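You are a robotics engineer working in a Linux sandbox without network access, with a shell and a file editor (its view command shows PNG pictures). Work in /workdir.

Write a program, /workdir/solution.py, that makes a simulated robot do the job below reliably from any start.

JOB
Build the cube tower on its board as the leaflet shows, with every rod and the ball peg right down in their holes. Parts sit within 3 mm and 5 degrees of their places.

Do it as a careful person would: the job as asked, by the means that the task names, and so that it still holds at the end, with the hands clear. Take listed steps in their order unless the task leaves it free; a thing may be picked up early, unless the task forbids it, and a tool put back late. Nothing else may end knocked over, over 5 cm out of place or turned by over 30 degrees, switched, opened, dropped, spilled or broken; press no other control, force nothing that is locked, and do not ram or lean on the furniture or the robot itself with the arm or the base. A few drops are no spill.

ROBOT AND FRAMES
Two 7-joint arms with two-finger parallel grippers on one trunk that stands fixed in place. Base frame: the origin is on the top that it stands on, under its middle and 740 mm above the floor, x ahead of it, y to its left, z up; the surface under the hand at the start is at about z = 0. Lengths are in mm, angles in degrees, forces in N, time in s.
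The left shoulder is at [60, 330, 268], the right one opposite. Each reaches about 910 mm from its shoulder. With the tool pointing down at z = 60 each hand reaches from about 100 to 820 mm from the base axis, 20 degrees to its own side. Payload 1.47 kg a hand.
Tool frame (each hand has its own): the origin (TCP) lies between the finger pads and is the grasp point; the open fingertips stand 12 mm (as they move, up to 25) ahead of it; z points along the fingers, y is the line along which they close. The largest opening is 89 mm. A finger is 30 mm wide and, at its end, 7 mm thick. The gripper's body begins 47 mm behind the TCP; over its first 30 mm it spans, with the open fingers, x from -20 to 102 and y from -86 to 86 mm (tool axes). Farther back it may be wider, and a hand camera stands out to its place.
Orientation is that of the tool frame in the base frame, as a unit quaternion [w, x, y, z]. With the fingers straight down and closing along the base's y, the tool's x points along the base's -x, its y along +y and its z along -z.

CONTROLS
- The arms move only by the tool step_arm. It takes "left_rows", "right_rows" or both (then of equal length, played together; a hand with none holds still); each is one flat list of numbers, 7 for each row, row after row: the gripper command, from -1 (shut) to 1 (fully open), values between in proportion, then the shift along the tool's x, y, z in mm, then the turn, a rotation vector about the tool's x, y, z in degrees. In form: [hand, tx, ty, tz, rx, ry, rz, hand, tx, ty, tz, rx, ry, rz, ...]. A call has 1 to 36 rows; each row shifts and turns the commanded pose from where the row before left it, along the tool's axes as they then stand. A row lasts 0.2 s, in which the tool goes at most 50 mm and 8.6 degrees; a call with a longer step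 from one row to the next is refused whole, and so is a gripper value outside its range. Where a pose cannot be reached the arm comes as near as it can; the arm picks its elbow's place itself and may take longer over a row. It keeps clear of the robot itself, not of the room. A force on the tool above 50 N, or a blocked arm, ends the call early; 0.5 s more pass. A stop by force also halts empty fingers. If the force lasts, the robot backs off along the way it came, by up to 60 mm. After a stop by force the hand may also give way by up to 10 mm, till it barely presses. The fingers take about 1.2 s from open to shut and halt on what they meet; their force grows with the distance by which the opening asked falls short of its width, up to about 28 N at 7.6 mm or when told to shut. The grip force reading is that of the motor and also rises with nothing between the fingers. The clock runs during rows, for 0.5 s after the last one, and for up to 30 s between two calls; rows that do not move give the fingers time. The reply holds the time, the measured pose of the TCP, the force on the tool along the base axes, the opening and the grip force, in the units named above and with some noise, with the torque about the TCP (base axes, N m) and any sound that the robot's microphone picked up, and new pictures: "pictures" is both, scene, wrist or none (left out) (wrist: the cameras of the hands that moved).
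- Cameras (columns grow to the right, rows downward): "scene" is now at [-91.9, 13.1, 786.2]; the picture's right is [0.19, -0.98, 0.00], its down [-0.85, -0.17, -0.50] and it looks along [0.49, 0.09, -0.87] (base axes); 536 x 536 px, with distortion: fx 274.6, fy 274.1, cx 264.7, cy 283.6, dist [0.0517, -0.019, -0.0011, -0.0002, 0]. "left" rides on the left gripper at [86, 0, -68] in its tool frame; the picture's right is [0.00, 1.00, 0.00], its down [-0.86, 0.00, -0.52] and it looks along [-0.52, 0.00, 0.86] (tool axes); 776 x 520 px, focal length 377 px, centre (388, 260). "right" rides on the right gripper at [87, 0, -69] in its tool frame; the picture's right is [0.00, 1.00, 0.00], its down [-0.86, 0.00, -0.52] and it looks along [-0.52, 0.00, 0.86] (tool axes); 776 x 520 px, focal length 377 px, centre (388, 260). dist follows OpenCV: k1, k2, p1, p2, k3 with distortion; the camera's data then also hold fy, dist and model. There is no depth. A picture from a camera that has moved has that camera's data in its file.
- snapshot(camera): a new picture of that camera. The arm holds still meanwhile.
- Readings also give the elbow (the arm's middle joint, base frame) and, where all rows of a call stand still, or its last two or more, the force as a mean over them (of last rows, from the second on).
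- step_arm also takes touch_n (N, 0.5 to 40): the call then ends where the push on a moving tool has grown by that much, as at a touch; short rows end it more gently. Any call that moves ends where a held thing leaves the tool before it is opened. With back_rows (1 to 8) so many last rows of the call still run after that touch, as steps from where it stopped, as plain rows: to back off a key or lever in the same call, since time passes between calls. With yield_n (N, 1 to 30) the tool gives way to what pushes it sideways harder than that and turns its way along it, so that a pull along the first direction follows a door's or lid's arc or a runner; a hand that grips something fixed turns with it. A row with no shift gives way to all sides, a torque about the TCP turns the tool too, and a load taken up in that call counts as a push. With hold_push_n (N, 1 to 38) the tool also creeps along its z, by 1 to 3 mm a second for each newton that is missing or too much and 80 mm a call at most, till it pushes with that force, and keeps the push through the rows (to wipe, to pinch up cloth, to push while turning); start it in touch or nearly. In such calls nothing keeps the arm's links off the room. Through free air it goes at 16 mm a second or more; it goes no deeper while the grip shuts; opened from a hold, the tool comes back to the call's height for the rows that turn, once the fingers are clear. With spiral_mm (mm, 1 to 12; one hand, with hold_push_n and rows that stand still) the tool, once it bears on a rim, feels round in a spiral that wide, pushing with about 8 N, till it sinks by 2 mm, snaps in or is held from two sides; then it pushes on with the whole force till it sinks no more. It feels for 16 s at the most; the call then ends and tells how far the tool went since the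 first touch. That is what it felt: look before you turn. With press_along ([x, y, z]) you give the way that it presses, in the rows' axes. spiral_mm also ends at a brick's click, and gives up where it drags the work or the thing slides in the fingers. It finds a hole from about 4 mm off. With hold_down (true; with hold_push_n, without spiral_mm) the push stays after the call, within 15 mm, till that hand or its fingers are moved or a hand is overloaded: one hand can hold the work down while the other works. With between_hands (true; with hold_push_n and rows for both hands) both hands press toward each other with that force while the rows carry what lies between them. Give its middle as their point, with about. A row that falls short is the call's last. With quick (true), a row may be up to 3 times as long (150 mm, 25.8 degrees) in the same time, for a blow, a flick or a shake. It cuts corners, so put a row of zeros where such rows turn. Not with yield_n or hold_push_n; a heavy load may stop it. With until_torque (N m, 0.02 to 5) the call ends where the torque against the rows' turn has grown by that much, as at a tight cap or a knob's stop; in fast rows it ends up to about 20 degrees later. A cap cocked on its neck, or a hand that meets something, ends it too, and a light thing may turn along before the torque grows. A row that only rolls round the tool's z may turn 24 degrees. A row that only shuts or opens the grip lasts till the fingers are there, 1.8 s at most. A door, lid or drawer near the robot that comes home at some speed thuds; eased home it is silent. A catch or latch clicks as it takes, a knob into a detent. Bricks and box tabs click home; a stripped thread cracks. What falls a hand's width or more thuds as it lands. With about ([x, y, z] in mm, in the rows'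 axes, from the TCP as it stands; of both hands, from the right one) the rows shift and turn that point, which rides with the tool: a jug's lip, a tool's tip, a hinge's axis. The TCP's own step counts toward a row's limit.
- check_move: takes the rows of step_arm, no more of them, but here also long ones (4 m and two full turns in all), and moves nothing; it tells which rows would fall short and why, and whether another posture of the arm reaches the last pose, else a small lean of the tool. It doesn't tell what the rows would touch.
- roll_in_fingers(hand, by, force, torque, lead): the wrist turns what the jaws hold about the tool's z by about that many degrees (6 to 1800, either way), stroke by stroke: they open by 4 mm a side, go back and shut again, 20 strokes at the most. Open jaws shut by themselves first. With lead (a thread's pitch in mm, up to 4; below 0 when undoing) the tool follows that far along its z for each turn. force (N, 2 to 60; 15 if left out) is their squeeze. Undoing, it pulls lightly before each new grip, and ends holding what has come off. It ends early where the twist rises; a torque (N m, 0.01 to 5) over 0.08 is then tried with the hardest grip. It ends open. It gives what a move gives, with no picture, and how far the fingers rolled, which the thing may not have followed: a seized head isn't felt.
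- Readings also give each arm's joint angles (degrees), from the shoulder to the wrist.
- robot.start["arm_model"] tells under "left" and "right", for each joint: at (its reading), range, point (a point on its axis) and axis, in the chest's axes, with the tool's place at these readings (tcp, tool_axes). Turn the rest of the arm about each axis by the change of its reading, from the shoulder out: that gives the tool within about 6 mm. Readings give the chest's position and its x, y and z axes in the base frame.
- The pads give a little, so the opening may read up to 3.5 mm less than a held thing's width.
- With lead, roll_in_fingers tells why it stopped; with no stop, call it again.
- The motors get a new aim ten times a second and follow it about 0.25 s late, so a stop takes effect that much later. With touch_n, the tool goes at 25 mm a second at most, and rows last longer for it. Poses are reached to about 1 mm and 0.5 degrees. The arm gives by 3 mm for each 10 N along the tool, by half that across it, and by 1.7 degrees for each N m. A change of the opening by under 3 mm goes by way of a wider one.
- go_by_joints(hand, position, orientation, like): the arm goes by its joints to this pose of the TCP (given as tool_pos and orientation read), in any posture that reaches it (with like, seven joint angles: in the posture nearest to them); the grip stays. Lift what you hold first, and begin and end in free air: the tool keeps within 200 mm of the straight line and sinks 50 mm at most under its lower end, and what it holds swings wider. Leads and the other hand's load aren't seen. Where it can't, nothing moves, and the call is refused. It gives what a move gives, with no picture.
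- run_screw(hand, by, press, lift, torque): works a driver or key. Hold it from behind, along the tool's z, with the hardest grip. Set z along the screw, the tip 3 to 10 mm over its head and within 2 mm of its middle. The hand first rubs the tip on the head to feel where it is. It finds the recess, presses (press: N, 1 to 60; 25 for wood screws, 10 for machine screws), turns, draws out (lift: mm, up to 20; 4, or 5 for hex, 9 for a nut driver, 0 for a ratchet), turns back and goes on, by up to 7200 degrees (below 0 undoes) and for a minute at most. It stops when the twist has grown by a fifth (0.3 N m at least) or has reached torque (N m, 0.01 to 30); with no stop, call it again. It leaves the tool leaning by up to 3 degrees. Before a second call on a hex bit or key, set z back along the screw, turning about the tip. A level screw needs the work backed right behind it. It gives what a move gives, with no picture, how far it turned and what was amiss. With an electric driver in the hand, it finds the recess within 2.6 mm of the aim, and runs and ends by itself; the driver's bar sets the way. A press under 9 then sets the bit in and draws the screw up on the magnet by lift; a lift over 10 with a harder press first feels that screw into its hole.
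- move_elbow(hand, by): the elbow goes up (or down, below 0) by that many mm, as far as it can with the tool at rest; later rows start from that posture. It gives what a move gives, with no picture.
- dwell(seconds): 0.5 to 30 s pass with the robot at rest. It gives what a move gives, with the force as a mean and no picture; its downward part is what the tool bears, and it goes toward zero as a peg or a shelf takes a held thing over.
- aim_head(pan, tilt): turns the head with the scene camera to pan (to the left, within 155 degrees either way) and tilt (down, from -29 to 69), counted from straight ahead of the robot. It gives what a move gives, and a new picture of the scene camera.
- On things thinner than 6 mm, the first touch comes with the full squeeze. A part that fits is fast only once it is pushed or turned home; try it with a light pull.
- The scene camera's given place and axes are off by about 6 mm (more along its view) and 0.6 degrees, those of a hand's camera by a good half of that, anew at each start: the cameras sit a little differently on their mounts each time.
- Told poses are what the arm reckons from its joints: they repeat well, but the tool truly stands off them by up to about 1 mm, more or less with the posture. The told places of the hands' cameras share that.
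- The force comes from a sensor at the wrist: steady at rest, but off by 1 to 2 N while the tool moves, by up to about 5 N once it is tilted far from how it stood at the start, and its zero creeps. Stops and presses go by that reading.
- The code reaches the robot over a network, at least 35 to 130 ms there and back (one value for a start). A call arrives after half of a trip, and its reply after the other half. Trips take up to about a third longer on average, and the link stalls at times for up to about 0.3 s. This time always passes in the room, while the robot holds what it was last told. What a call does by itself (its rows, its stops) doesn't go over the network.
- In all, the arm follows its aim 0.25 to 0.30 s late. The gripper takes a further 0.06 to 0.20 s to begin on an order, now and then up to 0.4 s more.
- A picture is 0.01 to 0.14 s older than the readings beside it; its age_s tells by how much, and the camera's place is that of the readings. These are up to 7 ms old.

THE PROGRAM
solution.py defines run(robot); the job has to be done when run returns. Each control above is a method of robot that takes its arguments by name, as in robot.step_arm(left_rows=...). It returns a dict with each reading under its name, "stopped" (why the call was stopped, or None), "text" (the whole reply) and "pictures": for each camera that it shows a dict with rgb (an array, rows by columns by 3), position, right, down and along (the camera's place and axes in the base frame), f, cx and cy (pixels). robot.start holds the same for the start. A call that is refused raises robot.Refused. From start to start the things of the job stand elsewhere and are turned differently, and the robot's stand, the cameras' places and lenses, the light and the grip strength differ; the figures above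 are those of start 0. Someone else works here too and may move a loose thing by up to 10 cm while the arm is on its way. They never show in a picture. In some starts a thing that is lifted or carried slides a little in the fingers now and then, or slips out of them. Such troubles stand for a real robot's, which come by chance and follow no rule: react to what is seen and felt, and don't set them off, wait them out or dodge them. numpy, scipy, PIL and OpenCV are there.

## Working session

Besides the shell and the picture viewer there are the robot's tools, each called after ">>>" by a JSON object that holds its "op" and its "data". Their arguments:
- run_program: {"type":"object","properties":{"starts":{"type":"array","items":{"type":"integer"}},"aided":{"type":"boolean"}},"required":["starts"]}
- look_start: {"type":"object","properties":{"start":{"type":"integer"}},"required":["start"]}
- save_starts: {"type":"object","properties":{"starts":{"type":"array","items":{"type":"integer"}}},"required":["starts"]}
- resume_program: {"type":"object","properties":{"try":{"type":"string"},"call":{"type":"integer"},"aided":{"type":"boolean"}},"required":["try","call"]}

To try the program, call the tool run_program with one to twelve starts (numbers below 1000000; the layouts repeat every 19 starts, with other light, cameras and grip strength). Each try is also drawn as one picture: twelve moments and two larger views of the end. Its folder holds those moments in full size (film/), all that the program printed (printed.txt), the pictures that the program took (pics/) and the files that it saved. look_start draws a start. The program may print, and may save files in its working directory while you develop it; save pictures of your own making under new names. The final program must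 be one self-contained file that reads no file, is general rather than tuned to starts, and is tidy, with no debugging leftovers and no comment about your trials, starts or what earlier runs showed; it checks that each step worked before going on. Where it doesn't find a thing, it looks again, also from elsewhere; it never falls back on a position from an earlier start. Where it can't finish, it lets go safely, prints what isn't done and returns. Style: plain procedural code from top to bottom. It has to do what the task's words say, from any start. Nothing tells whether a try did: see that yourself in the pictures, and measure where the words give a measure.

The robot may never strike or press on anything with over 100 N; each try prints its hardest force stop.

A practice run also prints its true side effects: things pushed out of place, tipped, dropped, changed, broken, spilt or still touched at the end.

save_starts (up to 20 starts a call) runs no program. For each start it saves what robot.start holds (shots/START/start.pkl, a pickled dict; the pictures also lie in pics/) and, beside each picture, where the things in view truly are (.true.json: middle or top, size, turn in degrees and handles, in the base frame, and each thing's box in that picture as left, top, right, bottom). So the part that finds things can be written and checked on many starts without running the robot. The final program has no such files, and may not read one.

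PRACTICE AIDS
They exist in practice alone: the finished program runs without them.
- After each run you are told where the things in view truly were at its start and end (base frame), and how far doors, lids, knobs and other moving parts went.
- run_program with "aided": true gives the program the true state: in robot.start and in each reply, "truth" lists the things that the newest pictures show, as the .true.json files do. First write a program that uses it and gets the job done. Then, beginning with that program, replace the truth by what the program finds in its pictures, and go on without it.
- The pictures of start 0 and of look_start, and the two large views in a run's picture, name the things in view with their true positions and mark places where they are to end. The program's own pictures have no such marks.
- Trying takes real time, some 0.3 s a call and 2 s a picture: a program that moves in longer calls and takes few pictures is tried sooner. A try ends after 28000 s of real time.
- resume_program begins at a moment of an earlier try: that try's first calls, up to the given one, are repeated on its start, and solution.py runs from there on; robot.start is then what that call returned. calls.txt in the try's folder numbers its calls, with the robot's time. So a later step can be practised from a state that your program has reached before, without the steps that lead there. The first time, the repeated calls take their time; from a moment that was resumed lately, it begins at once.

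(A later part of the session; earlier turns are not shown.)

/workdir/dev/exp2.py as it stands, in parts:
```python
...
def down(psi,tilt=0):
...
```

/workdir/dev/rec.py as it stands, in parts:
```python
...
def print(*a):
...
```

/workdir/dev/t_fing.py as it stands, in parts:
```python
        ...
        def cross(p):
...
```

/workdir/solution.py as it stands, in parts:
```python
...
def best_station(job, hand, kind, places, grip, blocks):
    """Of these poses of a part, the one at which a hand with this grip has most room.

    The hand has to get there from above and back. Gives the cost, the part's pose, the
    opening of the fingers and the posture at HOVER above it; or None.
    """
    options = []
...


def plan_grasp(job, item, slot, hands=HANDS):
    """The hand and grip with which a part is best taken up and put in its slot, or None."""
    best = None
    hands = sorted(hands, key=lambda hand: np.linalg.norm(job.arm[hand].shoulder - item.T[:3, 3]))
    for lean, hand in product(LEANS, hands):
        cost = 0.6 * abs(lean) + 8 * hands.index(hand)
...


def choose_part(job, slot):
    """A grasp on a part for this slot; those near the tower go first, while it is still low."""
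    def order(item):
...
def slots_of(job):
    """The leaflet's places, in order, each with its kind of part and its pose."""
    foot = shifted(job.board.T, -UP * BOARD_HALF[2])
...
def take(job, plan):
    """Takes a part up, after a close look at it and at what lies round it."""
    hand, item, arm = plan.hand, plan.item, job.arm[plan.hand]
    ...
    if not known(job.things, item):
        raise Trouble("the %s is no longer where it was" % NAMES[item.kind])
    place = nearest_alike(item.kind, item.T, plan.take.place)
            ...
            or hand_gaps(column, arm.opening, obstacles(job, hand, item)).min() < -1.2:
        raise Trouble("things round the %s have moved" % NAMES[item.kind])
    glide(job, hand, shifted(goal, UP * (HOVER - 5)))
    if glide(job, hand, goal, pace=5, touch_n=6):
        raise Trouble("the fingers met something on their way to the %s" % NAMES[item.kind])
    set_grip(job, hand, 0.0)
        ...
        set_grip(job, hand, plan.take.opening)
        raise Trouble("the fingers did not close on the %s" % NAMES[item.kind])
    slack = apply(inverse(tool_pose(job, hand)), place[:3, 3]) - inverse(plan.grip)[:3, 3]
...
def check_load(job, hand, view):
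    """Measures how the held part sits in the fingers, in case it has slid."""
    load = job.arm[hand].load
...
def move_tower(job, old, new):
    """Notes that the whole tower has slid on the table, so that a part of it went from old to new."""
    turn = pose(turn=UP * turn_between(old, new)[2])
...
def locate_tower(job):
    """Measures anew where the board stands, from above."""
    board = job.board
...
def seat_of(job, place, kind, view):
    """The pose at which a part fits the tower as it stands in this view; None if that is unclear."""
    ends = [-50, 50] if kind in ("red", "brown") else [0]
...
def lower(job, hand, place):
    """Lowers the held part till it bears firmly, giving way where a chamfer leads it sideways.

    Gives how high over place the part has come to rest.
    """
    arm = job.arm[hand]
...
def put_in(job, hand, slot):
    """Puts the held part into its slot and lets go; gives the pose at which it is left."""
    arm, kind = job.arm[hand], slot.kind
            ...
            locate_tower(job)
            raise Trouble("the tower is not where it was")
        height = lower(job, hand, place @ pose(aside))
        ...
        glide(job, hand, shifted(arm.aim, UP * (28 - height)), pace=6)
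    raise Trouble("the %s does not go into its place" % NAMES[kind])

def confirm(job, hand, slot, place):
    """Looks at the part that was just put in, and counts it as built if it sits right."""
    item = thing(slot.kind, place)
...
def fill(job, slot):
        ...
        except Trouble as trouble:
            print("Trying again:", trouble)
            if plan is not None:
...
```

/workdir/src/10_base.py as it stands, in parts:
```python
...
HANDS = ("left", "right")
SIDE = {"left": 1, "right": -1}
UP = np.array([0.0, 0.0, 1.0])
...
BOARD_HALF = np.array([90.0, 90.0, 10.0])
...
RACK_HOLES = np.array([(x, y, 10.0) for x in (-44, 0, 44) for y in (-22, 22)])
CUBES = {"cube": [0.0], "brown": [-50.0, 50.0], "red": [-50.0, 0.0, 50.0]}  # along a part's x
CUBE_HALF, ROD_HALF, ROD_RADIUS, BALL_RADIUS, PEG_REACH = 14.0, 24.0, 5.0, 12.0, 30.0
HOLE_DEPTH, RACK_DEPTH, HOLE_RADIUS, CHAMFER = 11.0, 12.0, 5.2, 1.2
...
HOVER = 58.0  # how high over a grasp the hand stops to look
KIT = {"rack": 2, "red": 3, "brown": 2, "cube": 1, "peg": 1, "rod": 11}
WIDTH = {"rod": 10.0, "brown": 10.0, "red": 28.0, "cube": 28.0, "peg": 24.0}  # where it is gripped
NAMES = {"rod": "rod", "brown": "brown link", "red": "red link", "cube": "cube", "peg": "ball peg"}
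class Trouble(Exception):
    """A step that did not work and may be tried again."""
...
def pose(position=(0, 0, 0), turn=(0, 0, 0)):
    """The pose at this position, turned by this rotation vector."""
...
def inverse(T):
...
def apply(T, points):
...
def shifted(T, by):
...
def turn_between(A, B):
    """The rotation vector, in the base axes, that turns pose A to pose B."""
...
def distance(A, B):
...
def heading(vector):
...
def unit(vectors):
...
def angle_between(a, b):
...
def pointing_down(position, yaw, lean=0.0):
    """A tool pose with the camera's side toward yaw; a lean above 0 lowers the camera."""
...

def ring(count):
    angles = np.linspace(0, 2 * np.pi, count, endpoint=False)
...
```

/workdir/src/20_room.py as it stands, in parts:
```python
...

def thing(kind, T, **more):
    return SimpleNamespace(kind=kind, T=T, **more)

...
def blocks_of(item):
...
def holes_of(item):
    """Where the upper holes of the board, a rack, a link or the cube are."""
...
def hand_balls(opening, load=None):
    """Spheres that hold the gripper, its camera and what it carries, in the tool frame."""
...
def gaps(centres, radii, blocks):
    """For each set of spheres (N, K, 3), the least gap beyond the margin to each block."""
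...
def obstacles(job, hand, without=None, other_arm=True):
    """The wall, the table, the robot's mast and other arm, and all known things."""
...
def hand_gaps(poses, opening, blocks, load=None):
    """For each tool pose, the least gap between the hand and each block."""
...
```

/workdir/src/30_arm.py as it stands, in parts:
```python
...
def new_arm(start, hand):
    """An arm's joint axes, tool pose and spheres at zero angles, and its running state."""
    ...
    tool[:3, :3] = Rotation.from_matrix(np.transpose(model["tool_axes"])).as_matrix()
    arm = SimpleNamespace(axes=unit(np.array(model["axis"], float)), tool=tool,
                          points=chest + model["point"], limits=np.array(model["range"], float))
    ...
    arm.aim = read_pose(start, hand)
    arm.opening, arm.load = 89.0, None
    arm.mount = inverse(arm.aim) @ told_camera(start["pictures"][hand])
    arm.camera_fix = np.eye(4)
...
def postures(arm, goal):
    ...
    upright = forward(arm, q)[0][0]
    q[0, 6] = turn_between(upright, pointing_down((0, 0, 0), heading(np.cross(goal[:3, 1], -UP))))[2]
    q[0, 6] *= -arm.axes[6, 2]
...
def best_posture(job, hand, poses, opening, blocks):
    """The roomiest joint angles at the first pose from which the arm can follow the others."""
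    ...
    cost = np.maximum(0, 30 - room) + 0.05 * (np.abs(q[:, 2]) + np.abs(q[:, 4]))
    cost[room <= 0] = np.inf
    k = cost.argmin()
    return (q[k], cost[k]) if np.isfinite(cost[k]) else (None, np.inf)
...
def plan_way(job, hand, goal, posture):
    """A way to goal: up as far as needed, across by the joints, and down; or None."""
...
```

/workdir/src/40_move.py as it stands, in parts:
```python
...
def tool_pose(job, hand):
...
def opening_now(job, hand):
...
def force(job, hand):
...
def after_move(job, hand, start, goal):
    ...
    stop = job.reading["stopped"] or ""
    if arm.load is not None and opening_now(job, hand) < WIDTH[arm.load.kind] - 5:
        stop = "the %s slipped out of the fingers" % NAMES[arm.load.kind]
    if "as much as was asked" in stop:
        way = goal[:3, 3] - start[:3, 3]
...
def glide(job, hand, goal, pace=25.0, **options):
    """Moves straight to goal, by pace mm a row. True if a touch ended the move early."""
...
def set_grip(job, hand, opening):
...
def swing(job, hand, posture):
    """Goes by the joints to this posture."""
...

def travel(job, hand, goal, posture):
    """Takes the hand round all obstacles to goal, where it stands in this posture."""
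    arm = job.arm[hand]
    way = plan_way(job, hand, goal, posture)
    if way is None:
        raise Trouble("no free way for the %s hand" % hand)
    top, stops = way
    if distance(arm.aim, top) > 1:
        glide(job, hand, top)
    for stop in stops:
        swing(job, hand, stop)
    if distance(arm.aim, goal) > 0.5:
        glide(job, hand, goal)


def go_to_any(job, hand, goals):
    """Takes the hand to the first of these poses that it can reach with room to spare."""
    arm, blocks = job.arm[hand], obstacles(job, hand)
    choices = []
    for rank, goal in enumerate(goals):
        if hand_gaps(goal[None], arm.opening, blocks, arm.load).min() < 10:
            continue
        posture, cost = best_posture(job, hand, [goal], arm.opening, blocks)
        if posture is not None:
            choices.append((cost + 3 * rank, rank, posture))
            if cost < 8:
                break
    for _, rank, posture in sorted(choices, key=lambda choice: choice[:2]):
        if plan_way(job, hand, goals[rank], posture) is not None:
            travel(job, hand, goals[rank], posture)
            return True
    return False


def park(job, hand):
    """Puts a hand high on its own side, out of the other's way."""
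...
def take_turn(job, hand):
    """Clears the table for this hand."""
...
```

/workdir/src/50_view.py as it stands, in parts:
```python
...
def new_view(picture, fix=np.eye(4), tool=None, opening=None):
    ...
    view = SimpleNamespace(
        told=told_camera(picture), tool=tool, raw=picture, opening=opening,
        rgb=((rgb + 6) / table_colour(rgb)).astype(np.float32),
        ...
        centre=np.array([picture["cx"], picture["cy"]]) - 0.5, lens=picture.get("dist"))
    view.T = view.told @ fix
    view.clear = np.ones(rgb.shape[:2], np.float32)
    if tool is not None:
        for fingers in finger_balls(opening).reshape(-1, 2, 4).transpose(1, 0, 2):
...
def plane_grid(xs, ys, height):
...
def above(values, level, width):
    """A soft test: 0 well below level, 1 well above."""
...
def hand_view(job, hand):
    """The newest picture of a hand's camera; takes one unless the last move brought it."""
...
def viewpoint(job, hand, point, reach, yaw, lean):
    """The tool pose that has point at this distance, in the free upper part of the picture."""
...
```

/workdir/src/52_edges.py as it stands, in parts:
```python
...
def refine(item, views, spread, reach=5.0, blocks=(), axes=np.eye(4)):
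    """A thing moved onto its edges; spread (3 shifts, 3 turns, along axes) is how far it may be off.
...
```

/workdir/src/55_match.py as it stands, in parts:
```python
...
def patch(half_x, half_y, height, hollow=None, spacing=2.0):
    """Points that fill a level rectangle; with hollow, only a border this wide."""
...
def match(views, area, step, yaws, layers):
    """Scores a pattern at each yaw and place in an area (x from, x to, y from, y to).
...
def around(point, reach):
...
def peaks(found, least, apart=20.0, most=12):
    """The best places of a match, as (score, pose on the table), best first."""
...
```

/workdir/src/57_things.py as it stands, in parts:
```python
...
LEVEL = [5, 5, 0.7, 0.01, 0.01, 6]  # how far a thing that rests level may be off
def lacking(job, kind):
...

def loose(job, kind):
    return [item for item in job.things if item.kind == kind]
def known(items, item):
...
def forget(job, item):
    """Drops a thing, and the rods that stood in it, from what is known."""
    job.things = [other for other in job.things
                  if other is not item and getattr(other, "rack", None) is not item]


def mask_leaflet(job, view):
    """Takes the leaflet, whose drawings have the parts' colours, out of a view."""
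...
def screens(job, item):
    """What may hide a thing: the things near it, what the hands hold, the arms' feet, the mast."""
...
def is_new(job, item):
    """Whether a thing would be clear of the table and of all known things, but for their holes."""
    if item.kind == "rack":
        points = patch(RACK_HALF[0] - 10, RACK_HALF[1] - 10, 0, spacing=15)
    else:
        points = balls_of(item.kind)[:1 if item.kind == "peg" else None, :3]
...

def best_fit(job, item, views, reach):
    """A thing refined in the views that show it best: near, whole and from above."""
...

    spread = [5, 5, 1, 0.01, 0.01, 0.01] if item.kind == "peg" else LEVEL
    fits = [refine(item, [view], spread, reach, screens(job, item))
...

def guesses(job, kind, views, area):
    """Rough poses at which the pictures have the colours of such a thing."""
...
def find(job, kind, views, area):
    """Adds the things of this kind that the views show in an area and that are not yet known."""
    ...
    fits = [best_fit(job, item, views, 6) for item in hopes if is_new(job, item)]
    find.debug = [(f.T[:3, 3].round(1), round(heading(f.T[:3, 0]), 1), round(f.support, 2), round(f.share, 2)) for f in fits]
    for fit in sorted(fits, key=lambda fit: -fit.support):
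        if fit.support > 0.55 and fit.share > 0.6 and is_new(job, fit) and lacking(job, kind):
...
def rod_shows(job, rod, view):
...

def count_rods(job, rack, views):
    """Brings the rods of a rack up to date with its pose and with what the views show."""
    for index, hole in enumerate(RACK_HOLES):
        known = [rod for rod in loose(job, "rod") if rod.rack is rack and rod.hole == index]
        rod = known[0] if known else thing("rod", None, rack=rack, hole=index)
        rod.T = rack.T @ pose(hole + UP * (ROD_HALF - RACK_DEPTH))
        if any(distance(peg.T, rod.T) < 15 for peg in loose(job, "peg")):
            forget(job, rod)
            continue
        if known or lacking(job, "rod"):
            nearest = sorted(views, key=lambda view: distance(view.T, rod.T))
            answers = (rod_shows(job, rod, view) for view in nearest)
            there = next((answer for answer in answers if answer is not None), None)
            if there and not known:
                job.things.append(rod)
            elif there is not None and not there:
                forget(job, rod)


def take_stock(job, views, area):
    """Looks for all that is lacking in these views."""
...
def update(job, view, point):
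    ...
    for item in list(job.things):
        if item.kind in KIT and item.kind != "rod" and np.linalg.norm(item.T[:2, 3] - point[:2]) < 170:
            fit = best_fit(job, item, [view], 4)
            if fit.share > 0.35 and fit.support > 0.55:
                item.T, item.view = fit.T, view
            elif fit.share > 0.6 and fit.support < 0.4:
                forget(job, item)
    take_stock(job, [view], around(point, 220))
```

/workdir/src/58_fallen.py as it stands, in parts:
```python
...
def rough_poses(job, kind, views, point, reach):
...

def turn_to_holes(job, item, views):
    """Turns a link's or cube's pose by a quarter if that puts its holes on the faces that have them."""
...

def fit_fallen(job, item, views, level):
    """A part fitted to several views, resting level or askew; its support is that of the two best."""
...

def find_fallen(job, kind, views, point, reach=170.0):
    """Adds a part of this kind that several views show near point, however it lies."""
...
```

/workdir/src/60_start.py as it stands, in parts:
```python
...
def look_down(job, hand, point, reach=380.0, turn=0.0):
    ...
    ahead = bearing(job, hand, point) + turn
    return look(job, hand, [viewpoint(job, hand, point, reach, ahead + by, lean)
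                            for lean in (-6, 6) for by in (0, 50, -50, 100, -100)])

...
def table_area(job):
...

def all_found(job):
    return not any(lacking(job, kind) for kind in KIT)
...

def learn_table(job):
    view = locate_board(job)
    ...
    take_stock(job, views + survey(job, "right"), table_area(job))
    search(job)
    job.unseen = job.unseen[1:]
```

```bash
cd /workdir/src; cp -r ../src ../src_v1; python3 - <<'E'
import re
def sub(f,a,b,n=1):
    s=open(f).read();assert a in s,(f,a);open(f,'w').write(s.replace(a,b) if n==0 else s.replace(a,b,n))
# base
sub('10_base.py','''def ring(count):''','''def tilt(tool):
    """How far a tool is from pointing down."""
    return angle_between(tool[:3, 2], -UP)


def facing(tool):
    """The yaw of a tool, once it is swung the shortest way to point down."""
    swung = pose(turn=unit(np.cross(tool[:3, 2], -UP)) * tilt(tool)) @ tool
    return heading(swung[:3, 0])


def drawn_back(tool, by):
    """The tool drawn off a part: as nearly upward as the gap between its fingers allows."""
    return shifted(tool, by * unit(UP - tool[2, 1] * tool[:3, 1] - 0.1 * abs(tool[2, 1]) * tool[:3, 2]))


def ring(count):''')
sub('20_room.py','''def thing(kind, T, **more):
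    return SimpleNamespace(kind=kind, T=T, **more)''','''def thing(kind, T, rack=None, askew=False, **more):
    """A thing at pose T; a rod may stand in a rack, and a fallen part may rest askew."""
    return SimpleNamespace(kind=kind, T=T, rack=rack, askew=askew, **more)''')
sub('30_arm.py','''pointing_down((0, 0, 0), heading(np.cross(goal[:3, 1], -UP))))[2]''','''pointing_down((0, 0, 0), facing(goal)))[2]''')
sub('30_arm.py','''    arm.opening, arm.load = 89.0, None
''','''    arm.opening, arm.load, arm.avoided = 89.0, None, []
''')
sub('30_arm.py','''    cost[room <= 0] = np.inf
''','''    for avoided in arm.avoided:
        cost += 30 * (np.abs(q - avoided).max(1) < 25)
    cost[room <= 0] = np.inf
''')
# move
sub('40_move.py','''    if arm.load is not None and opening_now(job, hand) < WIDTH[arm.load.kind] - 5:
        stop = "the %s slipped out of the fingers" % NAMES[arm.load.kind]
''','''    if arm.load is not None and opening_now(job, hand) < arm.load.width - 5:
        stop = "the %s slipped out of the fingers" % NAMES[arm.load.kind]
        arm.load, job.lost_at = None, reached[:3, 3]
''')
s=open('40_move.py').read()
a=s.index('def travel(');b=s.index('def park(')
s=s[:a]+'''def travel(job, hand, goal, posture):
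    """Takes the hand round all obstacles to goal, where it stands in this posture."""
    arm = job.arm[hand]
    way = plan_way(job, hand, goal, posture)
    if way is None:
        raise Trouble("no free way for the %s hand" % hand)
    top, stops = way
    if distance(arm.aim, top) > 1:
        glide(job, hand, top)
    for stop in stops:
        swing(job, hand, stop)
    if distance(arm.aim, goal) > 0.5:
        glide(job, hand, goal)


def go_to_any(job, hand, goals):
    """Takes the hand to an early one of these poses where it has room. False if it gets to none."""
    arm, blocks = job.arm[hand], obstacles(job, hand)
    room = hand_gaps(np.array(goals), arm.opening, blocks, arm.load).min(1)
    choices = []
    for rank in np.flatnonzero(room >= 10)[:12]:
        posture, cost = best_posture(job, hand, [goals[rank]], arm.opening, blocks)
        if posture is not None:
            choices.append((cost + 3 * rank, goals[rank], posture))
    for _, goal, posture in sorted(choices, key=lambda choice: choice[0])[:6]:
        try:
            travel(job, hand, goal, posture)
            return True
        except Trouble as trouble:
            print("Trying another way:", trouble)
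    return False


'''+s[b:]
open('40_move.py','w').write(s)
sub('50_view.py','''tool=tool, raw=picture, opening=opening,''','''tool=tool,''')
sub('50_view.py','''    view.T = view.told @ fix
''','''    view.T = view.told @ fix
    view.raw, view.opening = picture, opening  # dbg
''')
s=open('55_match.py').read()
s=re.sub(r'(\n    \w+\.debug = .*)',r'\1  # dbg',s)
open('55_match.py','w').write(s)
E
cat > 70_grasp.py <<'E'
# ---------------------------------------------------------------- choosing a grasp

TURNS = {"rod": 18, "peg": 18, "cube": 4, "red": 2, "brown": 2}  # in how many ways it looks alike
LEANS = (0, -12, 12, -24, 24, -36, -48)
FINGER_LEVEL = {"rod": -3, "peg": -12, "cube": -10, "red": -10, "brown": -10}

# Grips for a part that lies on its side: lean, roll, finger level, and the width between the pads.
SIDE_GRIPS = {
    "rod": [(lean, 0, -10, 10) for lean in (-90, -80, -70)]
    + [(-90, 90, level, 2 * ROD_HALF) for level in (-15, -2, -28)],
    "peg": [(lean, 0, -12, 24) for lean in (-90, -75, -60)],
    "cube": [(lean, 0, -10, 28) for lean in (-90, -75, -60)] + [(-90, 90, -15, 28)],
    "red": [(0, roll, -10, 28) for roll in (90, -90)],
    "brown": [(0, roll, -5, 10) for roll in (75, -75, 60, -60)],
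}


def new_grip(kind, lean, roll, level, width):
    """A tool pose in a part's frame, with the fingers' corners within level and the part's side."""
    sine, cosine = abs(np.sin(np.radians(lean))), np.cos(np.radians(lean))
    beyond = 10 * sine + 15 * cosine + 1 - WIDTH[kind] / 2 if lean <= -60 else 0
    pad = (-max(beyond, 0), 0, level + 10 * cosine + 15 * sine)
    T = pose(turn=(roll, 0, 0)) @ pointing_down(pad, 0, lean) @ pose((0, 0, -15))
    return SimpleNamespace(T=T, width=width)


def grips_on(kind):
    upright = [(lean, 0, FINGER_LEVEL[kind], WIDTH[kind]) for lean in LEANS]
    return [new_grip(kind, *values) for values in upright + SIDE_GRIPS[kind]]


def alike(kind, T):
    """The poses in which a part looks as it does at T."""
    flips = (0,) if kind == "peg" else (0, 180)
    return [T @ pose(turn=(flip, 0, 0)) @ pose(turn=UP * yaw)
            for flip in flips for yaw in np.arange(TURNS[kind]) * 360 / TURNS[kind]]


def approach(tool):
    return np.array([drawn_back(tool, by) for by in (HOVER, 38, 25, 14, 6, 0)])


def best_station(job, hand, places, grip, blocks):
    """Of these poses of a part, the one at which a hand with this grip has most room.

    The hand has to get there and back. Gives the cost, the part's pose, the opening of the
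    fingers and the posture at HOVER off it; or None.
    """
    options = []
    for place, play in product(places, (16, 8)):
        tool, opening = place @ grip.T, grip.width + play
        room = hand_gaps(approach(tool), opening, blocks).min(0)
        if room.min() >= 0:
            twist = abs((facing(tool) - bearing(job, hand, tool[:3, 3]) + 180) % 360 - 180)
            cost = 4 * max(0, 6 - room[2:].min()) + (16 - play) + 0.03 * twist
            options.append((cost, place, opening))
    best = None
    for cost, place, opening in sorted(options, key=lambda option: option[0]):
        if best is not None and cost > best.cost - 4:
            break
        posture, effort = best_posture(job, hand, approach(place @ grip.T)[[0, 2, 5]], opening, blocks)
        if posture is not None and (best is None or cost + effort < best.cost):
            best = SimpleNamespace(cost=cost + effort, place=place, opening=opening, posture=posture)
    return best


def put_station(job, hand, slot, grip, blocks):
    places = [place for place in alike(slot.kind, slot.T) if place[2, 2] > 0]
    return best_station(job, hand, places, grip, blocks)


def plan_grasp(job, item, slot, hands=HANDS):
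    """The hand and grip with which a part is best taken up and put in its slot, or None.

    Where no grip does both, the plan has no put station: the part is first set down elsewhere.
    """
    hands = sorted(hands, key=lambda hand: np.linalg.norm(job.arm[hand].shoulder - item.T[:3, 3]))
    own = [(T, half, rounding, -3.0) for T, half, rounding, _ in blocks_of(item)]
    places, options, best = alike(item.kind, item.T), [], None
    for grip, hand in product(grips_on(item.kind), hands):
        tilts = np.array([tilt(place @ grip.T) for place in places])
        if tilts.min() < 50:
            cost = 0.45 * tilts.min() + 0.15 * tilt(grip.T) + 8 * hands.index(hand)
            options.append((cost, hand, grip, [places[k] for k in np.flatnonzero(tilts < tilts.min() + 8)]))
    for cost, hand, grip, places in sorted(options, key=lambda option: option[0]):
        if best is not None and cost > best.cost - 4:
            break
        blocks = obstacles(job, hand, item, other_arm=job.busy == hand)
        take = best_station(job, hand, places, grip, blocks + own)
        if take is not None and (best is None or cost + take.cost < best.cost):
            put = put_station(job, hand, slot, grip, blocks)
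            cost += take.cost + (200 if put is None else put.cost)
            if best is None or cost < best.cost:
                best = SimpleNamespace(cost=cost, hand=hand, grip=grip, take=take, put=put, item=item)
    return best


def choose_part(job, slot):
    """A grasp on a part for this slot; those near the tower go first, while it is still low."""
    def off_board(item):
        return np.abs(apply(inverse(job.board.T), item.T[:3, 3])[:2]).max() - BOARD_HALF[0]

    plans = []
    for item in sorted(loose(job, slot.kind), key=lambda item: off_board(item) + 300 * setbacks(job, item)):
        plan = plan_grasp(job, item, slot)
        if plan is not None:
            if plan.cost < 45 or off_board(item) < 10 and setbacks(job, item) < 2:
                return plan
            plans.append(plan)
    return min(plans, key=lambda plan: plan.cost + 60 * setbacks(job, plan.item), default=None)


def slots_of(job):
    """The leaflet's places, in order, each with its kind of part and its pose."""
    foot = shifted(job.board.T, -UP * BOARD_HALF[2])
    return [thing(kind, foot @ pose((x, y, height), (0, 0, direction)))
            for kind, places, height, direction in STEPS for x, y in places]


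E
cat > 80_build.py <<'E'
# ---------------------------------------------------------------- taking up and setting down

def take(job, plan):
    """Takes a part up, after a close look at it and at what lies round it."""
    hand, item, arm = plan.hand, plan.item, job.arm[plan.hand]
    turned = inverse(item.T) @ plan.take.place
    planned = plan.take.place @ plan.grip.T
    set_grip(job, hand, plan.take.opening)
    arm.avoided.append(plan.take.posture)
    travel(job, hand, drawn_back(planned, HOVER), plan.take.posture)
    update(job, mask_leaflet(job, hand_view(job, hand)), item.T[:3, 3])
    if not known(job.things, item):
        job.failed.append(item)
        raise Trouble("the %s is no longer where it was" % NAMES[item.kind])
    goal = item.T @ turned @ plan.grip.T
    if distance(goal, planned) > 12 or np.linalg.norm(turn_between(goal, planned)) > 25 \
            or hand_gaps(approach(goal), arm.opening, obstacles(job, hand, item)).min() < -1.2:
        raise Trouble("things round the %s have moved" % NAMES[item.kind])
    glide(job, hand, drawn_back(goal, HOVER - 5))
    glide(job, hand, goal, pace=5, touch_n=6)
    if distance(tool_pose(job, hand), goal) > 3:
        give_up(job, item, "the fingers met something on their way to the %s")
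    set_grip(job, hand, 0.0)
    if not -3.5 < opening_now(job, hand) - plan.grip.width < 1.5:
        set_grip(job, hand, plan.take.opening)
        give_up(job, item, "the fingers did not close on the %s")
    held = inverse(plan.grip.T)
    slack = apply(inverse(tool_pose(job, hand)), item.T[:3, 3]) - held[:3, 3]
    arm.load = thing(item.kind, shifted(held, slack * (1, 0, 1)), width=plan.grip.width, taken=goal)
    forget(job, item)
    glide(job, hand, shifted(goal, UP * 16), pace=6)
    glide(job, hand, shifted(goal, UP * HOVER), pace=15)
    arm.avoided.pop()


def give_up(job, item, reason):
    """Ends a grasp that went wrong; the part has to be looked for anew."""
    job.failed.append(item)
    lose(job, item)
    raise Trouble(reason % NAMES[item.kind])


def let_go(job, hand, opening):
    job.arm[hand].load = None
    set_grip(job, hand, opening)
    glide(job, hand, drawn_back(job.arm[hand].aim, 50), pace=12)


def set_down(job, hand):
    """Sets the held part down on a free spot of the table, lying as it did before."""
    arm, load = job.arm[hand], job.arm[hand].load
    balls = hand_balls(load.width + 12, load)
    height = -(balls[:, :3] @ load.taken[2, :3] - balls[:, 3]).min()
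    x, y = job.board.T[:2, 3]
    spots = plane_grid(x + np.arange(-140, 141, 20), y + SIDE[hand] * np.arange(140, 421, 20), 30).reshape(-1, 3)
    room = np.delete(gaps(spots[:, None], 0, obstacles(job, hand)), 1, axis=1).min(1)
    worth = np.minimum(room, 110) - 0.05 * np.linalg.norm(spots - job.board.T[:3, 3], axis=1)
    upright = shifted(load.taken, UP * (height + 30) - load.taken[:3, 3])
    go_to_any(job, hand, [pose(spot * (1, 1, 0), UP * (bearing(job, hand, spot) + by - facing(upright))) @ upright
                          for spot in spots[np.argsort(-worth)[:12:3]] for by in (0, 60, -60)])
    if arm.load is not None:
        glide(job, hand, shifted(arm.aim, UP * (height - 5 - arm.aim[2, 3])), pace=4, touch_n=4)
        job.lost_at = arm.aim[:3, 3]
        let_go(job, hand, load.width + 12)


# ---------------------------------------------------------------- putting in

def check_load(job, hand, view):
    """Measures how the held part sits in the fingers, in case it has slid."""
    load = job.arm[hand].load
    held = thing(load.kind, view.tool @ load.T)
    if load.kind in CUBES:
        spread, axes = [2, 0.3, 3, 0.7, 3, 0.5], view.tool
    else:
        spread, axes = [0.3, 0.3, 4, 0.5, 0.5, 0.01], np.eye(4)
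    fits = [refine(thing(load.kind, shifted(held.T, -UP * sunk)), [view], spread, 4, axes=axes)
            for sunk in (0, 5, 10)]
    fit = max(fits, key=lambda fit: fit.support - 0.01 * distance(fit.T, held.T))
    moved = inverse(held.T) @ fit.T  # dbg
    print("   load", moved[:3, 3].round(1), turn_between(np.eye(4), moved).round(1), [float(round(f.support, 2)) for f in fits])  # dbg
    if fit.support > 0.5:
        sunk = shifted(held.T, UP * (fit.T - held.T)[2, 3])
        load.T = inverse(view.tool) @ (fit.T if load.kind in CUBES else sunk)


def move_tower(job, old, new):
    """Notes that the whole tower has slid on the table, so that a part of it went from old to new."""
    turn = pose(turn=UP * turn_between(old, new)[2])
    slide = shifted(turn, (new[:3, 3] - apply(turn, old[:3, 3])) * (1, 1, 0))
    for item in [job.board] + job.built + job.slots:
        item.T = slide @ item.T


def locate_tower(job):
    """Measures anew where the board stands, from above."""
    board = job.board
    layers = [("wood", patch(87, 87, 20, hollow=16), 1), ("wood", patch(104, 104, 10, hollow=8), -1)]
    for turn in (0, 80, -80):
        views = look_down(job, job.busy, board.T[:3, 3], 330 + job.slots[0].T[2, 3], turn)
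        if views:
            found = match(views, around(board.T[:2, 3], 130), 2, heading(board.T[:3, 0]) + np.arange(-40, 41, 2), layers)
            for _, T in peaks(found, 0.3, most=1):
                fit = refine(thing("board", shifted(T, UP * BOARD_HALF[2])), views, LEVEL, 5)
                print("   tower", fit.T[:3, 3].round(1), heading(fit.T[:3, 0]), fit.support)  # dbg
                move_tower(job, board.T, fit.T)
                return


def seat_of(job, place, kind, view):
    """The pose at which a part fits the tower as it stands in this view; None if that is unclear."""
    ends = [-50, 50] if kind in ("red", "brown") else [0]
    wanted, found = apply(place, np.outer(ends, (1, 0, 0))), []
    carriers = [job.board] + [item for item in job.built if item.kind in CUBES]
    for point in wanted:
        def off(item):
            return np.linalg.norm(holes_of(item)[:, :2] - point[:2], axis=1)

        carrier = [item for item in carriers if off(item).min() < 12][-1]
        for reach in (3, 8):
            fit = refine(carrier, [view], [reach / 2, reach / 2, 0.7, 0.4, 0.4, reach / 4], reach, screens(job, carrier))
            hole = holes_of(fit)[off(carrier).argmin()]
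            print("   seat", (hole - point)[:2].round(1), round(fit.support, 2), round(fit.share, 2))  # dbg
            if fit.support > 0.5 or fit.share < 0.2:
                found.append(hole if fit.support > 0.5 else point)
                break
    if len(found) < len(wanted):
        return None
    turn = heading(found[-1] - found[0]) - heading(wanted[-1] - wanted[0]) if len(ends) > 1 else 0
    seat = shifted(place @ pose(turn=UP * turn), (np.mean(found, 0) - place[:3, 3]) * (1, 1, 0))
    if distance(seat, place) > 2.5:
        move_tower(job, place, seat)
    return seat


def lower(job, hand, place):
    """Lowers the held part till it bears firmly, giving way where a chamfer leads it sideways.

    Gives how high over place the part has come to rest.
    """
    arm = job.arm[hand]
    goal = place @ inverse(arm.load.T)
    glide(job, hand, shifted(goal, UP * 18))
    free = force(job, hand)
    glide(job, hand, shifted(goal, -UP * 3), pace=2.5, touch_n=5)
    for _ in range(16):
        push, height = force(job, hand) - free, (tool_pose(job, hand) - goal)[2, 3]
        print("      %.1f" % height, push.round(1))  # dbg
        sideways = np.linalg.norm(push[:2]) > 2.5
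        if push[2] > 6 and not sideways or height < -6:
            break
        step = np.clip(0.13 * push * (1, 1, 0), -0.6, 0.6) * sideways - 1.3 * UP * (push[2] <= 6)
        glide(job, hand, shifted(arm.aim, step))
    return height


def put_in(job, hand, slot, put):
    """Puts the held part into its slot and lets go; gives the pose at which it is left."""
    arm, kind = job.arm[hand], slot.kind
    arm.avoided.append(put.posture)
    travel(job, hand, shifted(put.place @ inverse(arm.load.T), UP * 28), put.posture)
    place = put.place
    for aside in ((0, 0, 0), (0, 0, 0), (2.5, 0, 0), (-2.5, 0, 0), (0, 2.5, 0), (0, -2.5, 0)):
        view = hand_view(job, hand)
        check_load(job, hand, view)
        place = seat_of(job, place, kind, view)
        if place is None:
            locate_tower(job)
            raise Trouble("the tower is not where it was")
        height = lower(job, hand, place @ pose(aside))
        if -6 <= height < 4.5:
            job.lost_at = place[:3, 3]
            let_go(job, hand, put.opening)
            return place
        glide(job, hand, shifted(arm.aim, UP * (28 - height)), pace=6)
    set_down(job, hand)
    raise Trouble("the %s does not go into its place" % NAMES[kind])


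def confirm(job, hand, slot, place):
    """Looks at the part that was just put in, and counts it as built if it sits right."""
    item = thing(slot.kind, place)
    spread = [1.5, 1.5, 2, 1.5, 1.5, 1.5] if slot.kind in CUBES else [0.5, 0.5, 2, 1, 1, 0.01]
    fit = refine(item, [hand_view(job, hand)], spread, 3, screens(job, item))
    print("   built", (fit.T[:3, 3] - slot.T[:3, 3]).round(1), turn_between(place, fit.T).round(1), round(fit.support, 2), round(fit.share, 2))  # dbg
    if fit.support < 0.45 or (fit.T - place)[2, 3] > 2.8:
        raise Trouble("the %s does not seem to sit in its place" % NAMES[slot.kind])
    job.built.append(fit if slot.kind in CUBES else item)


# ---------------------------------------------------------------- the job

def found_in_place(job, slot):
    """Counts a part as built that the search has found sitting right in this slot."""
    for item in loose(job, slot.kind):
        turn = min(np.linalg.norm(turn_between(place, slot.T)) for place in alike(item.kind, item.T))
        upright = angle_between(item.T[:3, 2], UP) < 4
        if distance(item.T, slot.T) < 2.8 and (turn < 4 if item.kind in CUBES else upright):
            forget(job, item)
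            job.built.append(item)
            return True
    return False


def back_off(job):
    """After a trouble: lets the fingers settle, and lifts the hand if it is close to anything."""
    hand = job.busy
    arm = job.arm[hand]
    glide(job, hand, arm.aim)
    if hand_gaps(arm.aim[None], arm.opening, obstacles(job, hand), arm.load).min() < 15:
        glide(job, hand, shifted(arm.aim, UP * 40) if arm.load else drawn_back(arm.aim, HOVER), pace=10)


def fetch(job, slot):
    """Gets a part for this slot into a hand."""
    plan = choose_part(job, slot)
    if plan is not None and plan.hand != job.busy:
        take_turn(job, plan.hand)
        plan = plan_grasp(job, plan.item, slot, [plan.hand])
    if plan is None:
        for item in loose(job, slot.kind):
            job.failed.append(item)
            lose(job, item)
        raise Trouble("no %s can be gripped" % NAMES[slot.kind])
    print(slot.kind, plan.hand, round(tilt(plan.grip.T)), plan.item.T[:3, 3].round(1), job.reading["t"], round(plan.cost))  # dbg
    take(job, plan)


def fill(job, slot):
    """Fills one slot of the tower, trying again after each trouble. False if it stays empty."""
    for attempt in range(12):
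        try:
            if attempt:
                back_off(job)
            if job.arm[job.busy].load is None:
                if missing(job) > job.given_up or not loose(job, slot.kind):
                    search(job)
                if not loose(job, slot.kind):
                    return False
                if found_in_place(job, slot):
                    return True
                fetch(job, slot)
            hand, load = job.busy, job.arm[job.busy].load
            grip = SimpleNamespace(T=inverse(load.T), width=load.width)
            put = put_station(job, hand, slot, grip, obstacles(job, hand))
            if put is None:
                set_down(job, hand)
                raise Trouble("the %s has to be gripped another way" % NAMES[slot.kind])
            confirm(job, hand, slot, put_in(job, hand, slot, put))
            return True
        except Trouble as trouble:
            print("Trying again:", trouble)
    return False


def withdraw(job):
    """Sets down what is still held, and takes the hand away from the tower."""
    for _ in range(3):
        try:
            back_off(job)
            if job.arm[job.busy].load is not None:
                set_down(job, job.busy)
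            park(job, job.busy)
            return
        except Trouble as trouble:
            print("Trying again:", trouble)


def new_job(robot):
    return SimpleNamespace(
        robot=robot, reading=robot.start, arm={hand: new_arm(robot.start, hand) for hand in HANDS},
        busy=None,  # the hand that works; the other is parked
        board=None, wall=None, slots=[], built=[],
        things=[],  # all that stands loose on the table
        unseen=[],  # blocks in the places that have not been looked at yet
        failed=[],  # the parts, as they were thought to lie, at which a grasp went wrong
        lost_at=None, given_up=0)


def run(robot):
    job = new_job(robot)
    try:
        learn_table(job)
        job.slots = slots_of(job)
        while job.slots and fill(job, job.slots[0]):
            job.slots.pop(0)
            for arm in job.arm.values():
                arm.avoided = []
        if job.slots:
            print("Not done; still to put in:", ", ".join(NAMES[slot.kind] for slot in job.slots))
        else:
            print("The tower is built.")
    except Trouble as trouble:
        print("Nothing is built:", trouble)
    if job.busy is not None:
        withdraw(job)
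E
python3 - <<'E'
def sub(f,a,b,n=1):
    s=open(f).read();assert a in s,(f,a);open(f,'w').write(s.replace(a,b) if n==0 else s.replace(a,b,n))
f='57_things.py'
sub(f,'''def loose(job, kind):''','''def missing(job):
    return sum(lacking(job, kind) for kind in KIT)


def loose(job, kind):''')
sub(f,'''    job.things = [other for other in job.things
                  if other is not item and getattr(other, "rack", None) is not item]
''','''    job.things = [other for other in job.things if other is not item and other.rack is not item]


def lose(job, item):
    """Forgets a thing that is not as it was thought to be, and notes where to look for it."""
    forget(job, item)
    job.lost_at = item.T[:3, 3]


def setbacks(job, item):
    """How many grasps have gone wrong at a part that lay like this one."""
    return sum(other.kind == item.kind and distance(other.T, item.T) < 8
               and abs(abs(other.T[2, 2]) - abs(item.T[2, 2])) < 0.3 for other in job.failed)
''')
sub(f,'''    """Whether a thing would be clear of the table and of all known things, but for their holes."""
''','''    """Whether a thing would be clear of the table and of all known things, but for their holes."""
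    if setbacks(job, item) > 1:
        return False
''')
s=open(f).read()
a=s.index("    spread = [5, 5, 1, 0.01, 0.01, 0.01] if item.kind");b=s.index("def guesses(")
s=s[:a]+'''    views = sorted(views, key=worth)[-2:]
    spread = [2, 2, 1, 2, 2, 2] if item.askew else LEVEL
    fits = [refine(item, [view], spread, reach, screens(job, item)) for view in views]
    fit = max(fits, key=lambda fit: fit.support * min(fit.share + 0.2, 1))
    if item.kind in CUBES:
        turn_to_holes(job, fit, views)
    return fit


'''+s[b:]
a=s.index("def count_rods(");b=s.index("def take_stock(")
s=s[:a]+'''def count_rods(job, rack, views):
    """Brings the rods of a rack up to date with its pose and with what the views show."""
    for index, hole in enumerate(RACK_HOLES):
        listed = [rod for rod in loose(job, "rod") if rod.rack is rack and rod.hole == index]
        rod = listed[0] if listed else thing("rod", None, rack=rack, hole=index)
        rod.T = rack.T @ pose(hole + UP * (ROD_HALF - RACK_DEPTH))
        if any(distance(peg.T, rod.T) < 15 for peg in loose(job, "peg")):
            forget(job, rod)
        elif listed or lacking(job, "rod") and is_new(job, rod):
            nearest = sorted(views, key=lambda view: distance(view.T, rod.T))
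            answers = (rod_shows(job, rod, view) for view in nearest)
            there = next((answer for answer in answers if answer is not None), None)
            if there and not listed:
                job.things.append(rod)
            elif listed and there is not None and not there:
                lose(job, rod)


'''+s[b:]
s=s.replace('''        if item.kind in KIT and item.kind != "rod" and np''','''        if item.kind in KIT and item.rack is None and np''')
s=s.replace('''                item.T, item.view = fit.T, view
            elif fit.share > 0.6 and fit.support < 0.4:
                forget(job, item)''','''                item.T = fit.T
            elif fit.share > 0.6 and fit.support < (0.3 if item.kind == "rod" else 0.4):
                lose(job, item)''')
s=s.replace("round(f.share, 2)) for f in fits]\n","round(f.share, 2)) for f in fits]  # dbg\n")
# move turn_to_holes here
g=open('58_fallen.py').read()
a=g.index("def turn_to_holes(");b=g.index("def fit_fallen(")
s=s.replace("def best_fit(",g[a:b]+"def best_fit(")
open(f,'w').write(s)
g=g[:a]+g[b:]
a=g.index("def find_fallen(")
g=g[:a]+'''def find_fallen(job, kind, views, point, least):
    """Adds a part of this kind that several views show near point, however it lies."""
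    fits = [fit_fallen(job, thing(kind, slot.T), views, True) for slot in job.slots[:1] if slot.kind == kind]
    for rough in rough_poses(job, kind, views, point, 170.0):
        for poses, level in ((resting_poses(job, kind, rough), True), (askew_poses(kind, rough), False)):
            fits += [fit_fallen(job, thing(kind, T), views, level) for T in poses]
    fits = [fit for fit in fits if is_new(job, fit)]
    find_fallen.debug = fits  # dbg
    best = max(fits, key=lambda fit: fit.support, default=None)
    if best is not None: print("  fallen", kind, best.T[:3, 3].round(1), round(angle_between(best.T[:3, 2], UP)), best.askew, round(best.support, 2))  # dbg
    if best is not None and best.support > least:
        job.things.append(best)


'''
open('58_fallen.py','w').write(g)
f='60_start.py'
s=open(f).read()
s=s.replace('''    return look(job, hand, [viewpoint(job, hand, point, reach, ahead + by, lean)
                            for lean in (-6, 6) for by in (0, 50, -50, 100, -100)])''','''    return look(job, hand, [viewpoint(job, hand, point, reach + more, ahead + by, lean)
                            for more, lean in ((0, -6), (0, 6), (90, -6), (180, -6))
                            for by in (0, 50, -50, 100, -100)])''')
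a=s.index("def all_found(");b=s.index("def learn_table(")
s=s[:a]+'''def inspect(job, point, turn, least):
    """Looks from three sides for all that is lacking round a point of the table."""
    hand = job.busy if SIDE[job.busy] * point[1] > -130 else HANDS[1 - HANDS.index(job.busy)]
    take_turn(job, hand)
    set_grip(job, hand, 89.0)
    views = []
    for reach, by in ((280, 0), (300, 90), (300, -90)):
        views += look_down(job, hand, point, reach, turn + by)
    if not views:
        return
    check_things(job, views, point)
    take_stock(job, views, around(point, 300), ["rack"])
    for kind in WIDTH:
        if lacking(job, kind) and len(views) > 1:
            find_fallen(job, kind, views, point, least)
    take_stock(job, views, around(point, 300))


def search(job):
    """Looks for what is lacking: where something was last lost, then farther and farther off."""
    x, y = job.board.T[:2, 3]
    start = (job.board.T[:3, 3] if job.lost_at is None else job.lost_at) * (1, 1, 0)
    spots = plane_grid((max(x - 200, 130), x + 20, x + 220), y + np.arange(-450, 451, 225), 0).reshape(-1, 3)
    spots = [start] + sorted(spots, key=lambda spot: np.linalg.norm(spot - start))
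    for turn, least in ((0, 0.55), (45, 0.46)):
        for spot in spots:
            if missing(job):
                inspect(job, spot, turn, least)
        if missing(job):
            job.failed = []
    job.given_up = missing(job)


'''+s[b:]
s=s.replace('''    search(job)
    job.unseen''','''    for turn, hand in product((70, -70), HANDS[::-1]):
        if missing(job):
            take_stock(job, survey(job, hand, turn, 330), table_area(job))
    job.unseen''')
open(f,'w').write(s)
f='57_things.py'
s=open(f).read()
a=s.index("def take_stock(")
s=s[:a]+'''def take_stock(job, views, area, kinds=("rack", "red", "brown", "cube", "peg")):
    """Looks in these views for all that is lacking and stands as it was laid out."""
    for kind in kinds:
        if lacking(job, kind):
            find(job, kind, views, area)
    for rack in loose(job, "rack"):
        count_rods(job, rack, views)


def check_things(job, views, point):
    """Measures anew the things round point, and forgets those that are no longer there."""
    for item in list(job.things):
        if item.kind in KIT and item.rack is None and np.linalg.norm(item.T[:2, 3] - point[:2]) < 170:
            fit = best_fit(job, item, views, 4)
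            if fit.share > 0.35 and fit.support > 0.55:
                item.T = fit.T
            elif fit.share > 0.6 and fit.support < (0.3 if item.kind == "rod" else 0.4):
                lose(job, item)


def update(job, view, point):
    """Checks the things round point against a close view, and finds again those that have moved."""
    check_things(job, [view], point)
    take_stock(job, [view], around(point, 220))


'''
open(f,'w').write(s)
E
cd ../dev; python3 build.py; cat t_det.py t_cal.py t_known.py t_plan.py | head -120
```

```text
from lib import *
import time
load(globals())
np.set_printoptions(suppress=True,linewidth=250)
C=pickle.load(open('cal.pkl','rb'));J={}
for run in surveys():
    if sys.argv[1:] and str(startno(run)) not in sys.argv[1:]: continue
    V=getviews(run);L=getlog(run);st=L[0][2]
    board=thing('board',C[run,'left'][0])
    job=SimpleNamespace(things=[board,thing('leaflet',C[run,'leaflet'])],built=[],arm={h:new_arm(st,h) for h in HANDS},board=board,reading=st)
    vs=[mask_leaflet(job,new_view(raw,C[run,h][1],tool,op)) for tag,h,tool,op,raw in V if tag=='survey']
    x,y=board.T[:2,3];t=time.time();T=alltruth(run);s=''
    take_stock(job,vs,table_area(job))
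    for kind in KIT:
        s+=' | '+kind+(' LACK%d'%lacking(job,kind) if lacking(job,kind) else '')
        if kind=='rod': continue
        for it in loose(job,kind): s+=' %.2f'%it.support+('z%.0f'%it.T[2,3] if kind=='peg' else '')
    w=[]
    for vv in [[new_view(r['pictures']['scene'])] for n,kw,r in L if 'scene' in r.get('pictures',{})]+[vs[:4]]:
        find_wall(vv);w.append('%.2f %d'%(max(find_wall.debug)[0],max(find_wall.debug)[1]-y))
    print(startno(run),s,round(time.time()-t,1),w)
    J[startno(run)%19]=[(it.kind,it.T) for it in job.things]
    if sys.argv[1:]: mont([draw(globals(),v,job.things) for v in vs],'../v/a.png',3,0.8)
if not sys.argv[1:]: pickle.dump(J,open('layouts.pkl','wb'))
from lib import *
import time
load(globals())
np.set_printoptions(suppress=True,linewidth=200)
C={}
for run in surveys():
    V=getviews(run);st=getlog(run)[0][2]
    b=find_board(new_view(st['pictures']['scene']))
    for hand in HANDS:
        t=time.time()
        vs=[new_view(raw,np.eye(4),tool,op) for tag,h,tool,op,raw in V if tag=='board' and h==hand]
        B,fix=calibrate(b,vs);C[run,hand]=(B.T,fix)
        print(run,hand[0],B.T[:2,3].round(2),round(heading(B.T[:3,0]),2),fix[:3,3].round(1),turn_between(np.eye(4),fix).round(2),np.array(calibrate.debug),round(time.time()-t,1))
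    t=time.time()
    vs=[new_view(raw,C[run,h][1],tool,op) for tag,h,tool,op,raw in V if tag=='leaflet']
    l=find_leaflet(vs,B);C[run,'leaflet']=l and l.T
    print('    ',find_leaflet.debug,round(time.time()-t,1),[(np.round(apply(pose(t['centre'],(0,0,t['yaw'])),(0,-96.5,0))[:2]),t['yaw']) for t in truth(startno(run)%19) if t['name']=='leaflet'])
pickle.dump(C,open('cal.pkl','wb'))
from lib import *
from collections import Counter
load(globals())
for run_ in sys.argv[1:]:
  L=getlog(run_);last=None;print(run_)
  for i,(n,kw,r) in enumerate(L):
    if 'job' in r:
        j=r['job'];c=Counter(k for k,T in j['things']+j['built']+[l for l in j['load'].values() if l])
        lack={k:KIT[k]-c[k] for k in KIT if KIT[k]!=c[k]}
        if lack!=last and 'confirm' not in r['where'] and not ('put_in' in r['where'] and not any(j['load'].values())):
            if i>20: print('  ',i,r['where'][-4:],lack)
            last=lack
from lib import *
import time
load(globals())
np.set_printoptions(suppress=True,linewidth=250)
J=pickle.load(open('layouts.pkl','rb'))
for i,items in J.items():
    if sys.argv[1:] and str(i) not in sys.argv[1:]: continue
    st=shot(i)
    things=[thing(k,T) for k,T in items]
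    job=SimpleNamespace(things=things,built=[],arm={h:new_arm(st,h) for h in HANDS},board=things[0],reading=st,unseen=[],wall=things[0].T[1,3]+597)
    s='';t=time.time()
    for slot in slots_of(job):
        p=choose_part(job,slot)
        if p is None:
            s+=' %s:NONE'%slot.kind;forget(job,loose(job,slot.kind)[0])
        else:
            s+=' %s:%s%d/%.0f'%(slot.kind[:2],p.hand[0].upper(),p.lean,p.cost);forget(job,p.item)
            if sys.argv[1:]: print(slot.kind,p.hand,p.lean,p.item.T[:2,3].round(),round(p.take.cost),p.take.opening,p.take.posture.round(),round(p.put.cost),p.put.opening,p.put.posture.round())
        job.built.append(slot)
    print(i,s,round(time.time()-t,1))
```

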